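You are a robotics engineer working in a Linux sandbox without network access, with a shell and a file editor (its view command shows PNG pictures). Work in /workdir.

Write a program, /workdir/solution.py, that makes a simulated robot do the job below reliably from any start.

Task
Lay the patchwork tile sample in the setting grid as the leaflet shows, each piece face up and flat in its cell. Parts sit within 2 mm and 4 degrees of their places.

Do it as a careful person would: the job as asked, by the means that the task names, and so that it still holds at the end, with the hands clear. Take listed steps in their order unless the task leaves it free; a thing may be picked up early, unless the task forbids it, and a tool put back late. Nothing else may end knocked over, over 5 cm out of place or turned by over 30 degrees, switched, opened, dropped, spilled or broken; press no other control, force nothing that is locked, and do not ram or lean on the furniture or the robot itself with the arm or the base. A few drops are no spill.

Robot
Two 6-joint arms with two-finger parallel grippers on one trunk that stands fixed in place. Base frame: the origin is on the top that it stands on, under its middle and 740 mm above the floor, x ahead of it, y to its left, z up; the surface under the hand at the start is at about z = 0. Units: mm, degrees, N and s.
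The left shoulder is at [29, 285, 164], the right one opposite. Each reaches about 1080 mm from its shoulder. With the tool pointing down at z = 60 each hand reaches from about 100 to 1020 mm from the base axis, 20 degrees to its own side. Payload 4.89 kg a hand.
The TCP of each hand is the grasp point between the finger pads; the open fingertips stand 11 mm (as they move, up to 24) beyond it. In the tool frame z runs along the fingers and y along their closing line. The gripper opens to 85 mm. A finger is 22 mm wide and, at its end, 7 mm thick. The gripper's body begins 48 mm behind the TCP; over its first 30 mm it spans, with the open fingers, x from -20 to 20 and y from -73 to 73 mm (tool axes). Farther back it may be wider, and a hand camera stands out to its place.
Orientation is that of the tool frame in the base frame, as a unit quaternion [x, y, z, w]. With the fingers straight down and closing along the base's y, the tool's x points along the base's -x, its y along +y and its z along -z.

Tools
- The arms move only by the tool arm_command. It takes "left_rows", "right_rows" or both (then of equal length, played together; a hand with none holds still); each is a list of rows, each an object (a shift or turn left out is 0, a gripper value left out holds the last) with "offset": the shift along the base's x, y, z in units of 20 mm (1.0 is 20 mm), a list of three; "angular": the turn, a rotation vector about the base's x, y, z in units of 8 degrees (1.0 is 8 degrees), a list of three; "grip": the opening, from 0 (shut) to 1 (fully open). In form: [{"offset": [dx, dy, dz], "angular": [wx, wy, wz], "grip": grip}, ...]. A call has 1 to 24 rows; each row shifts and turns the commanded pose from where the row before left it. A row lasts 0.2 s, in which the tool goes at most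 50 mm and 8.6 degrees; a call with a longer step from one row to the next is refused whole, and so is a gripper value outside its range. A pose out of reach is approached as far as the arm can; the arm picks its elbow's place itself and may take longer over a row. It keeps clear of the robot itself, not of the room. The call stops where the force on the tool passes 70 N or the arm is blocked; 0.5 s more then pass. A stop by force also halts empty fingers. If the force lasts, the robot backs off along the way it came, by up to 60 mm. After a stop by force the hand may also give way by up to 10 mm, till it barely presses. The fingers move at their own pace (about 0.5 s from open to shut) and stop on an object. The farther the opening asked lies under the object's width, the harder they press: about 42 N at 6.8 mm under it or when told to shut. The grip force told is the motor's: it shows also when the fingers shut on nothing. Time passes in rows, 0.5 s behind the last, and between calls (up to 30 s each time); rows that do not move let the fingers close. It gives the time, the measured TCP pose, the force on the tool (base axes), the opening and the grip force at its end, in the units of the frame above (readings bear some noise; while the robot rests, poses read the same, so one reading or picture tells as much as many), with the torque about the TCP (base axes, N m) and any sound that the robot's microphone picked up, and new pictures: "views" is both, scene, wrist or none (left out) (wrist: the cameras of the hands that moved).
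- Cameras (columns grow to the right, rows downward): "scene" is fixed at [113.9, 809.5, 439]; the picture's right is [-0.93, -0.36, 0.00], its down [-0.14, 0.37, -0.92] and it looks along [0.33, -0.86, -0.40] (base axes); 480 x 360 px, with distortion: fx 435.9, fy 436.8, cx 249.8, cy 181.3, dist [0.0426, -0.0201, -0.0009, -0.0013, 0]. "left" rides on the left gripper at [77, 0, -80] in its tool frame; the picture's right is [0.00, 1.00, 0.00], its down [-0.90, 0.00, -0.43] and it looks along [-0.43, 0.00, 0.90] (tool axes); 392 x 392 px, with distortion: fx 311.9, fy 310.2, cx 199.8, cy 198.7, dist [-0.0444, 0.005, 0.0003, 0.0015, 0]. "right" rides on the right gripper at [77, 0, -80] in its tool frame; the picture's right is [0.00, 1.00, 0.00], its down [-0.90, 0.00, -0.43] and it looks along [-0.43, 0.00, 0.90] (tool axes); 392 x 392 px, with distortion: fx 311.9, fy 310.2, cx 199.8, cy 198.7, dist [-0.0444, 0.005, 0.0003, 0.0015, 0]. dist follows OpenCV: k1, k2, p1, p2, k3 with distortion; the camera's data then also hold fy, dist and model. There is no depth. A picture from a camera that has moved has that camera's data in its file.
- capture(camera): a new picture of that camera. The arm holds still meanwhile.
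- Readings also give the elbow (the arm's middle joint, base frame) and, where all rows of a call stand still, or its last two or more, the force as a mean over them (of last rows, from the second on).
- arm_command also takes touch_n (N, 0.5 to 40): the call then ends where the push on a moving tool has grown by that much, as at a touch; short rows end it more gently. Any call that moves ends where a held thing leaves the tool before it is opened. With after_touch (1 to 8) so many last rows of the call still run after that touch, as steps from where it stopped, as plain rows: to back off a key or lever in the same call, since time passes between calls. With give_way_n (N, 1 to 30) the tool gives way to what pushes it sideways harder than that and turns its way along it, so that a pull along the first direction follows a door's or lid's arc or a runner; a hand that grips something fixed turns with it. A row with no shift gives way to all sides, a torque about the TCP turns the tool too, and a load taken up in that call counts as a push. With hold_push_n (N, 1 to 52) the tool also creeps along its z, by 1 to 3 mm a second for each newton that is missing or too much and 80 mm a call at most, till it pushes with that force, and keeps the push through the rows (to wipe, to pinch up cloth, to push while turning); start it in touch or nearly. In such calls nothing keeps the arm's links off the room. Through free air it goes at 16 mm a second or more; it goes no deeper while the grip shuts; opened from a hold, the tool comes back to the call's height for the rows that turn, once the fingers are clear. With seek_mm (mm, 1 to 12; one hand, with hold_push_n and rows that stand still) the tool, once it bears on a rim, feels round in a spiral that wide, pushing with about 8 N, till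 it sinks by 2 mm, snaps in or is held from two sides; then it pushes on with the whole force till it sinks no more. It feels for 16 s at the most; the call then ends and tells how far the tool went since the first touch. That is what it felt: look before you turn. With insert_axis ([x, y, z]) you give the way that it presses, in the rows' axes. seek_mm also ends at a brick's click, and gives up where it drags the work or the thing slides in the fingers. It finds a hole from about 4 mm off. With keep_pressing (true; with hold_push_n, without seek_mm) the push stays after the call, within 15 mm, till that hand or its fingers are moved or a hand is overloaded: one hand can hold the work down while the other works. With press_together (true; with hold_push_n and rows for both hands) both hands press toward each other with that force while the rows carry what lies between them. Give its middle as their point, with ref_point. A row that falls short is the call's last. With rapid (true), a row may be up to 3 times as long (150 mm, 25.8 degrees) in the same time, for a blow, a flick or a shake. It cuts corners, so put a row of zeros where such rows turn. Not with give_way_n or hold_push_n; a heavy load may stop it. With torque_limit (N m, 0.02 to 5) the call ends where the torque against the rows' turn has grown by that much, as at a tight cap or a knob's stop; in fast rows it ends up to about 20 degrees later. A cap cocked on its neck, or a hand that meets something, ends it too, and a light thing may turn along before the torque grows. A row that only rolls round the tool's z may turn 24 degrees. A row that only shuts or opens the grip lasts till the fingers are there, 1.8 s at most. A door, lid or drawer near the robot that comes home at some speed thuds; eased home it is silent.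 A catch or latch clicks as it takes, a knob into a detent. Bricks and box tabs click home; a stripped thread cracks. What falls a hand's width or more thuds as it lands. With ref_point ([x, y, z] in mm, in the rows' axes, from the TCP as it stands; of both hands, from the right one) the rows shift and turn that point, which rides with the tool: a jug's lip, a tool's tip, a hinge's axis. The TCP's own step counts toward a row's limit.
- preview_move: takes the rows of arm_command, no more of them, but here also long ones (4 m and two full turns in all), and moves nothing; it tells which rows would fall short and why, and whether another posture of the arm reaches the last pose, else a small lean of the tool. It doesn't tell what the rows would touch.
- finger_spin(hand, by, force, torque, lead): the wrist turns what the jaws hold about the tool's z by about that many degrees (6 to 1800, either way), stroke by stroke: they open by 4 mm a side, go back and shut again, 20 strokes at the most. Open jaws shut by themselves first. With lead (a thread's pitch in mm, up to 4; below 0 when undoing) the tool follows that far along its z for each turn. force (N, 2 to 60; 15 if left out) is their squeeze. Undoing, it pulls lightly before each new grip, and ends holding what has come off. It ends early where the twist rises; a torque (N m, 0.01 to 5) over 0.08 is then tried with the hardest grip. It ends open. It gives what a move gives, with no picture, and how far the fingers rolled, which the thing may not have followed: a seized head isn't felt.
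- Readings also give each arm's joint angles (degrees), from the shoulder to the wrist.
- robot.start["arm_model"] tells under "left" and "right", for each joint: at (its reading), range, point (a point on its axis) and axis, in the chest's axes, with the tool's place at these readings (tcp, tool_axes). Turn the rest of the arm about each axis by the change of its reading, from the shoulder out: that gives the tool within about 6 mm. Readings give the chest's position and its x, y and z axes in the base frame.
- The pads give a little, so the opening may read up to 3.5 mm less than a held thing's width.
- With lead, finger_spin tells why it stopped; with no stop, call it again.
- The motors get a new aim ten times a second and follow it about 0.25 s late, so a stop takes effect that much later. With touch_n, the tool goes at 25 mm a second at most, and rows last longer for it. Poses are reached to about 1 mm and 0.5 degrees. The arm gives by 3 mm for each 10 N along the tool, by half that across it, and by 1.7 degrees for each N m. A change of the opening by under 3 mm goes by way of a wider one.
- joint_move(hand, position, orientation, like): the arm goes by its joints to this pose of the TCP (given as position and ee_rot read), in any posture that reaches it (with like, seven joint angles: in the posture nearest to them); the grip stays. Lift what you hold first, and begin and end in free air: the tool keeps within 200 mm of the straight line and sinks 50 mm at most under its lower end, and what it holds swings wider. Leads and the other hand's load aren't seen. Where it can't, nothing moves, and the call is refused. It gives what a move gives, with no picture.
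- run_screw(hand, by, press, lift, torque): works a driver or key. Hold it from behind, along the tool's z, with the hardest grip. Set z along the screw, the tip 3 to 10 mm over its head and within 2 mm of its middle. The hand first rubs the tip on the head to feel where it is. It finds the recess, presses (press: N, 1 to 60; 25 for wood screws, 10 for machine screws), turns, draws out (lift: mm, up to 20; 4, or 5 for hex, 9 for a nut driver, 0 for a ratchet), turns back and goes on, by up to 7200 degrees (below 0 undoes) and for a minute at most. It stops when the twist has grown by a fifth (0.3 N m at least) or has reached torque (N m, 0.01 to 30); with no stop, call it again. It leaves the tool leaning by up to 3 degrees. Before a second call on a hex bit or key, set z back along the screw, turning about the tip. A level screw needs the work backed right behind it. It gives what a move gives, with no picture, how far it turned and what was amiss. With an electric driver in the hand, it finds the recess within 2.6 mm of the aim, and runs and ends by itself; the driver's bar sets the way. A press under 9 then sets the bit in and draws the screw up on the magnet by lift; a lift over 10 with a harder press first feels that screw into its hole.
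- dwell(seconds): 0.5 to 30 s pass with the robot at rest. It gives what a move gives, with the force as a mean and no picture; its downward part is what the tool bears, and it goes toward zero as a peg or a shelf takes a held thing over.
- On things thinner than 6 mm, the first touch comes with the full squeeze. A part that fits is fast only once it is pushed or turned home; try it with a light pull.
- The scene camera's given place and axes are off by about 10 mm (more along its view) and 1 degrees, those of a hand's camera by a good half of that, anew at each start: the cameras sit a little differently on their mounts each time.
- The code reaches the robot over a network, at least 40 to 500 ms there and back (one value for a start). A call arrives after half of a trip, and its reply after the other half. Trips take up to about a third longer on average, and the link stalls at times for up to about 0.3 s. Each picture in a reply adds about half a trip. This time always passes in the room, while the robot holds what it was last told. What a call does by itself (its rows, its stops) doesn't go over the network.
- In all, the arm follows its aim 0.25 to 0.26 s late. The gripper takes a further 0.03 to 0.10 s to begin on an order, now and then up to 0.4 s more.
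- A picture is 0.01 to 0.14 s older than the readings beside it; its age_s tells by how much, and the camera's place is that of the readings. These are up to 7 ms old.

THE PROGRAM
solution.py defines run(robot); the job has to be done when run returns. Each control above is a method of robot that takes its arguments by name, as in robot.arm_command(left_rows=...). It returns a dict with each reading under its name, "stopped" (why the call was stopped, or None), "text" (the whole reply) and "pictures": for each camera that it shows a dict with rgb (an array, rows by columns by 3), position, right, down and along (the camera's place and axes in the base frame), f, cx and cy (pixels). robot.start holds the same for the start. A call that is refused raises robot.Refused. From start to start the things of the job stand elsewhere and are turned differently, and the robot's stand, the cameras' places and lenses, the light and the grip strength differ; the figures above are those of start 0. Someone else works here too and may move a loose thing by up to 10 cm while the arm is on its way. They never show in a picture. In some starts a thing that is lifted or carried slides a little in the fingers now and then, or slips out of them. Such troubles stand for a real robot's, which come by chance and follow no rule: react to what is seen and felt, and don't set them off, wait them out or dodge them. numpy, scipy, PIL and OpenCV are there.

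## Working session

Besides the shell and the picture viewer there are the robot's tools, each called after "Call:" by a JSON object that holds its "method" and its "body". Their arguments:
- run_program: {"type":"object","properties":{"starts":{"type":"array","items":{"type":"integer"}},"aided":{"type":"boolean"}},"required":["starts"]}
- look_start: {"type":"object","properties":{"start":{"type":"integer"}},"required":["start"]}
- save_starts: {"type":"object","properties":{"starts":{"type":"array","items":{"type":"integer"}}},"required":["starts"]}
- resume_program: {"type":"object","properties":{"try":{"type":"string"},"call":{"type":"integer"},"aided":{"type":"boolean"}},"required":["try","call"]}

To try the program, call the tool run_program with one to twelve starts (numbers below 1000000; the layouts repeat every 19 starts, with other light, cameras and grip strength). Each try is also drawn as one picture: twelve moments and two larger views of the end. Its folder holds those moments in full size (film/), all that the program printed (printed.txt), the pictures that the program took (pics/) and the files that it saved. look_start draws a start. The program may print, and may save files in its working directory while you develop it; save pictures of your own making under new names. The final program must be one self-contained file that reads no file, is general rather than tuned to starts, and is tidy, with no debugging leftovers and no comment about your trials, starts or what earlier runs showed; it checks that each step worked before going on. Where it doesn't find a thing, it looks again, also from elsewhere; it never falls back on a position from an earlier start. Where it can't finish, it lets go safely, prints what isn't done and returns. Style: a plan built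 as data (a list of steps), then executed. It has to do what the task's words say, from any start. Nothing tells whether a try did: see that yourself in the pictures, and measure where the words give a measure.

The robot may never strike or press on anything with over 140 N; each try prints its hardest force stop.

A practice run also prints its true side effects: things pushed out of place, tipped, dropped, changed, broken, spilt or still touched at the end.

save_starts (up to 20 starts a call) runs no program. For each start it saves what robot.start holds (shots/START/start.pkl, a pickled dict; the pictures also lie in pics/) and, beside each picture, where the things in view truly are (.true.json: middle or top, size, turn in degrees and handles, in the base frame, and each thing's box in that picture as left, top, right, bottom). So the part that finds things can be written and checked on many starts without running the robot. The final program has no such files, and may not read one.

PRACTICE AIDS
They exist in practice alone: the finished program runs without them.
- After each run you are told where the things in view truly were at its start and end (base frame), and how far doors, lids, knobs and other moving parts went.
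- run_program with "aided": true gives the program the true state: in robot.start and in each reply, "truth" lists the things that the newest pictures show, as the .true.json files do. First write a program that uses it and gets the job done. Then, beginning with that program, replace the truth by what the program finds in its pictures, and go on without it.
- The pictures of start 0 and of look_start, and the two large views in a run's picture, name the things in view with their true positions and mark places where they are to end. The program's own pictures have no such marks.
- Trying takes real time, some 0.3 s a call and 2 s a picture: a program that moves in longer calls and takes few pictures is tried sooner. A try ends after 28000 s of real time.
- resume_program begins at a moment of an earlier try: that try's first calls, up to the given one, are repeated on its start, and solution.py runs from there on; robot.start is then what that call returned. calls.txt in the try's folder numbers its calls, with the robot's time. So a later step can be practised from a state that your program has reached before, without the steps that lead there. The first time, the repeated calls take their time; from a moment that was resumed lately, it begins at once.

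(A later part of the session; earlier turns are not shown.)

View /workdir/tmp/e1.png

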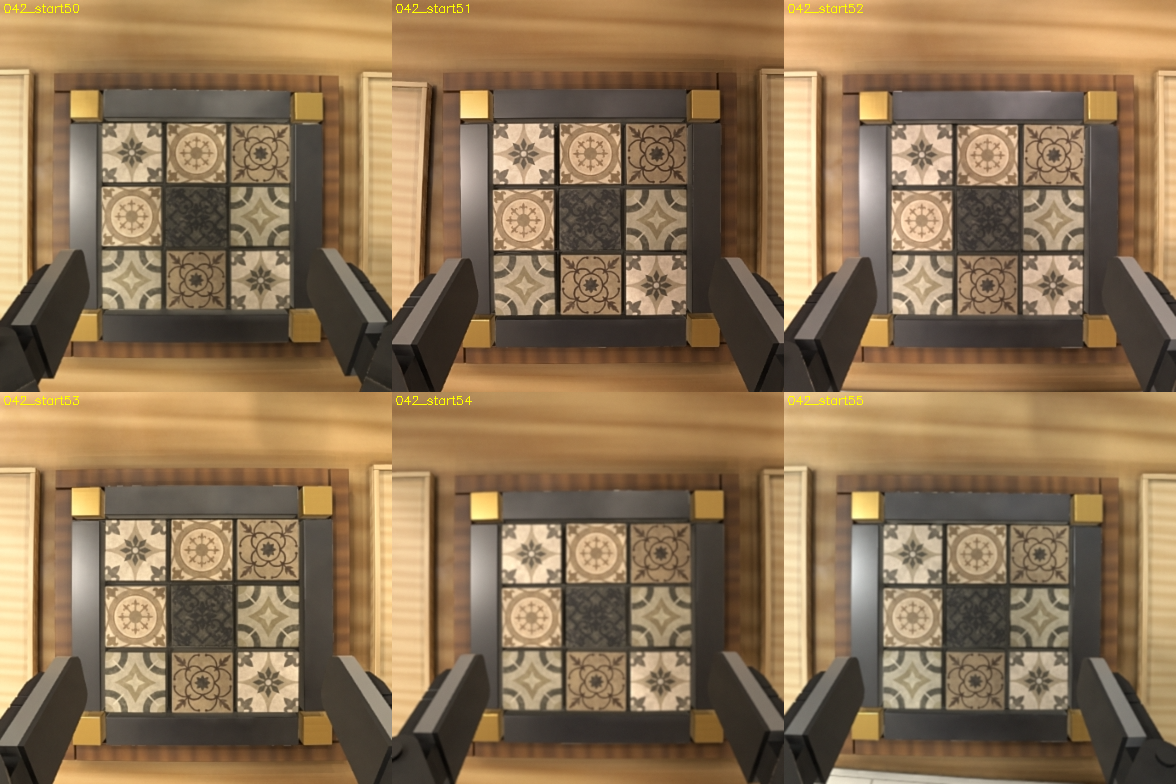

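View /workdir/tmp/e2.png

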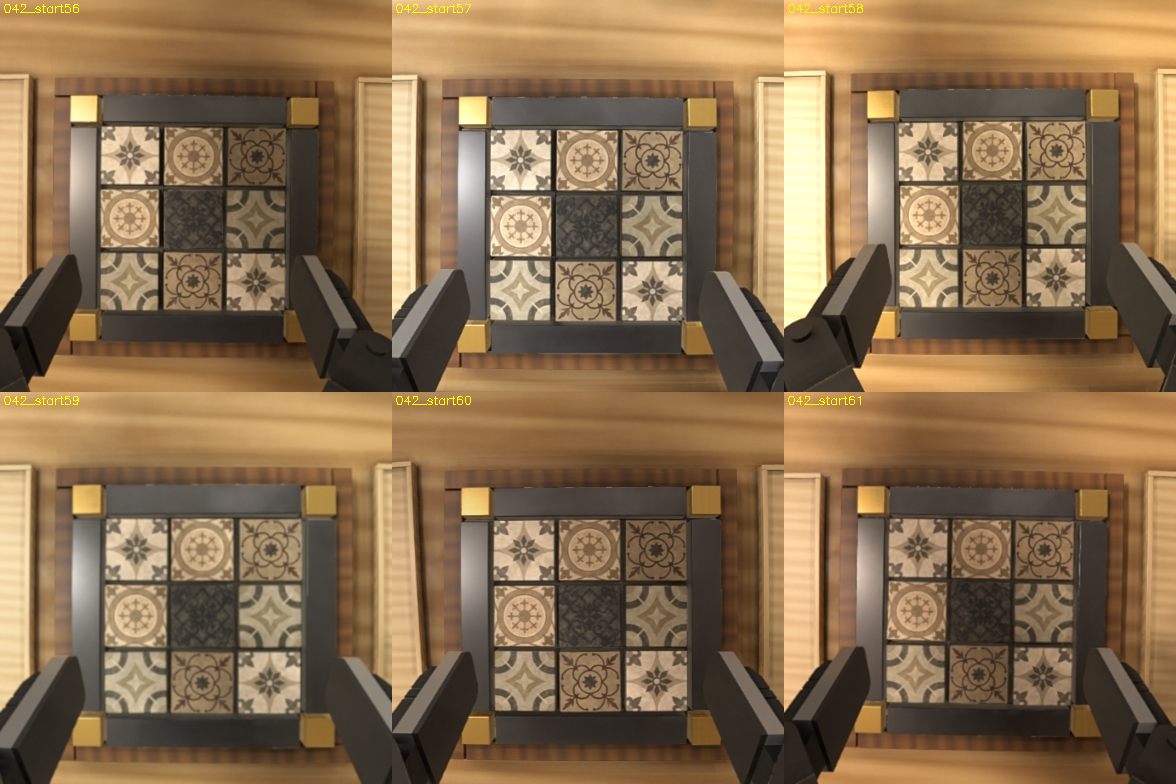

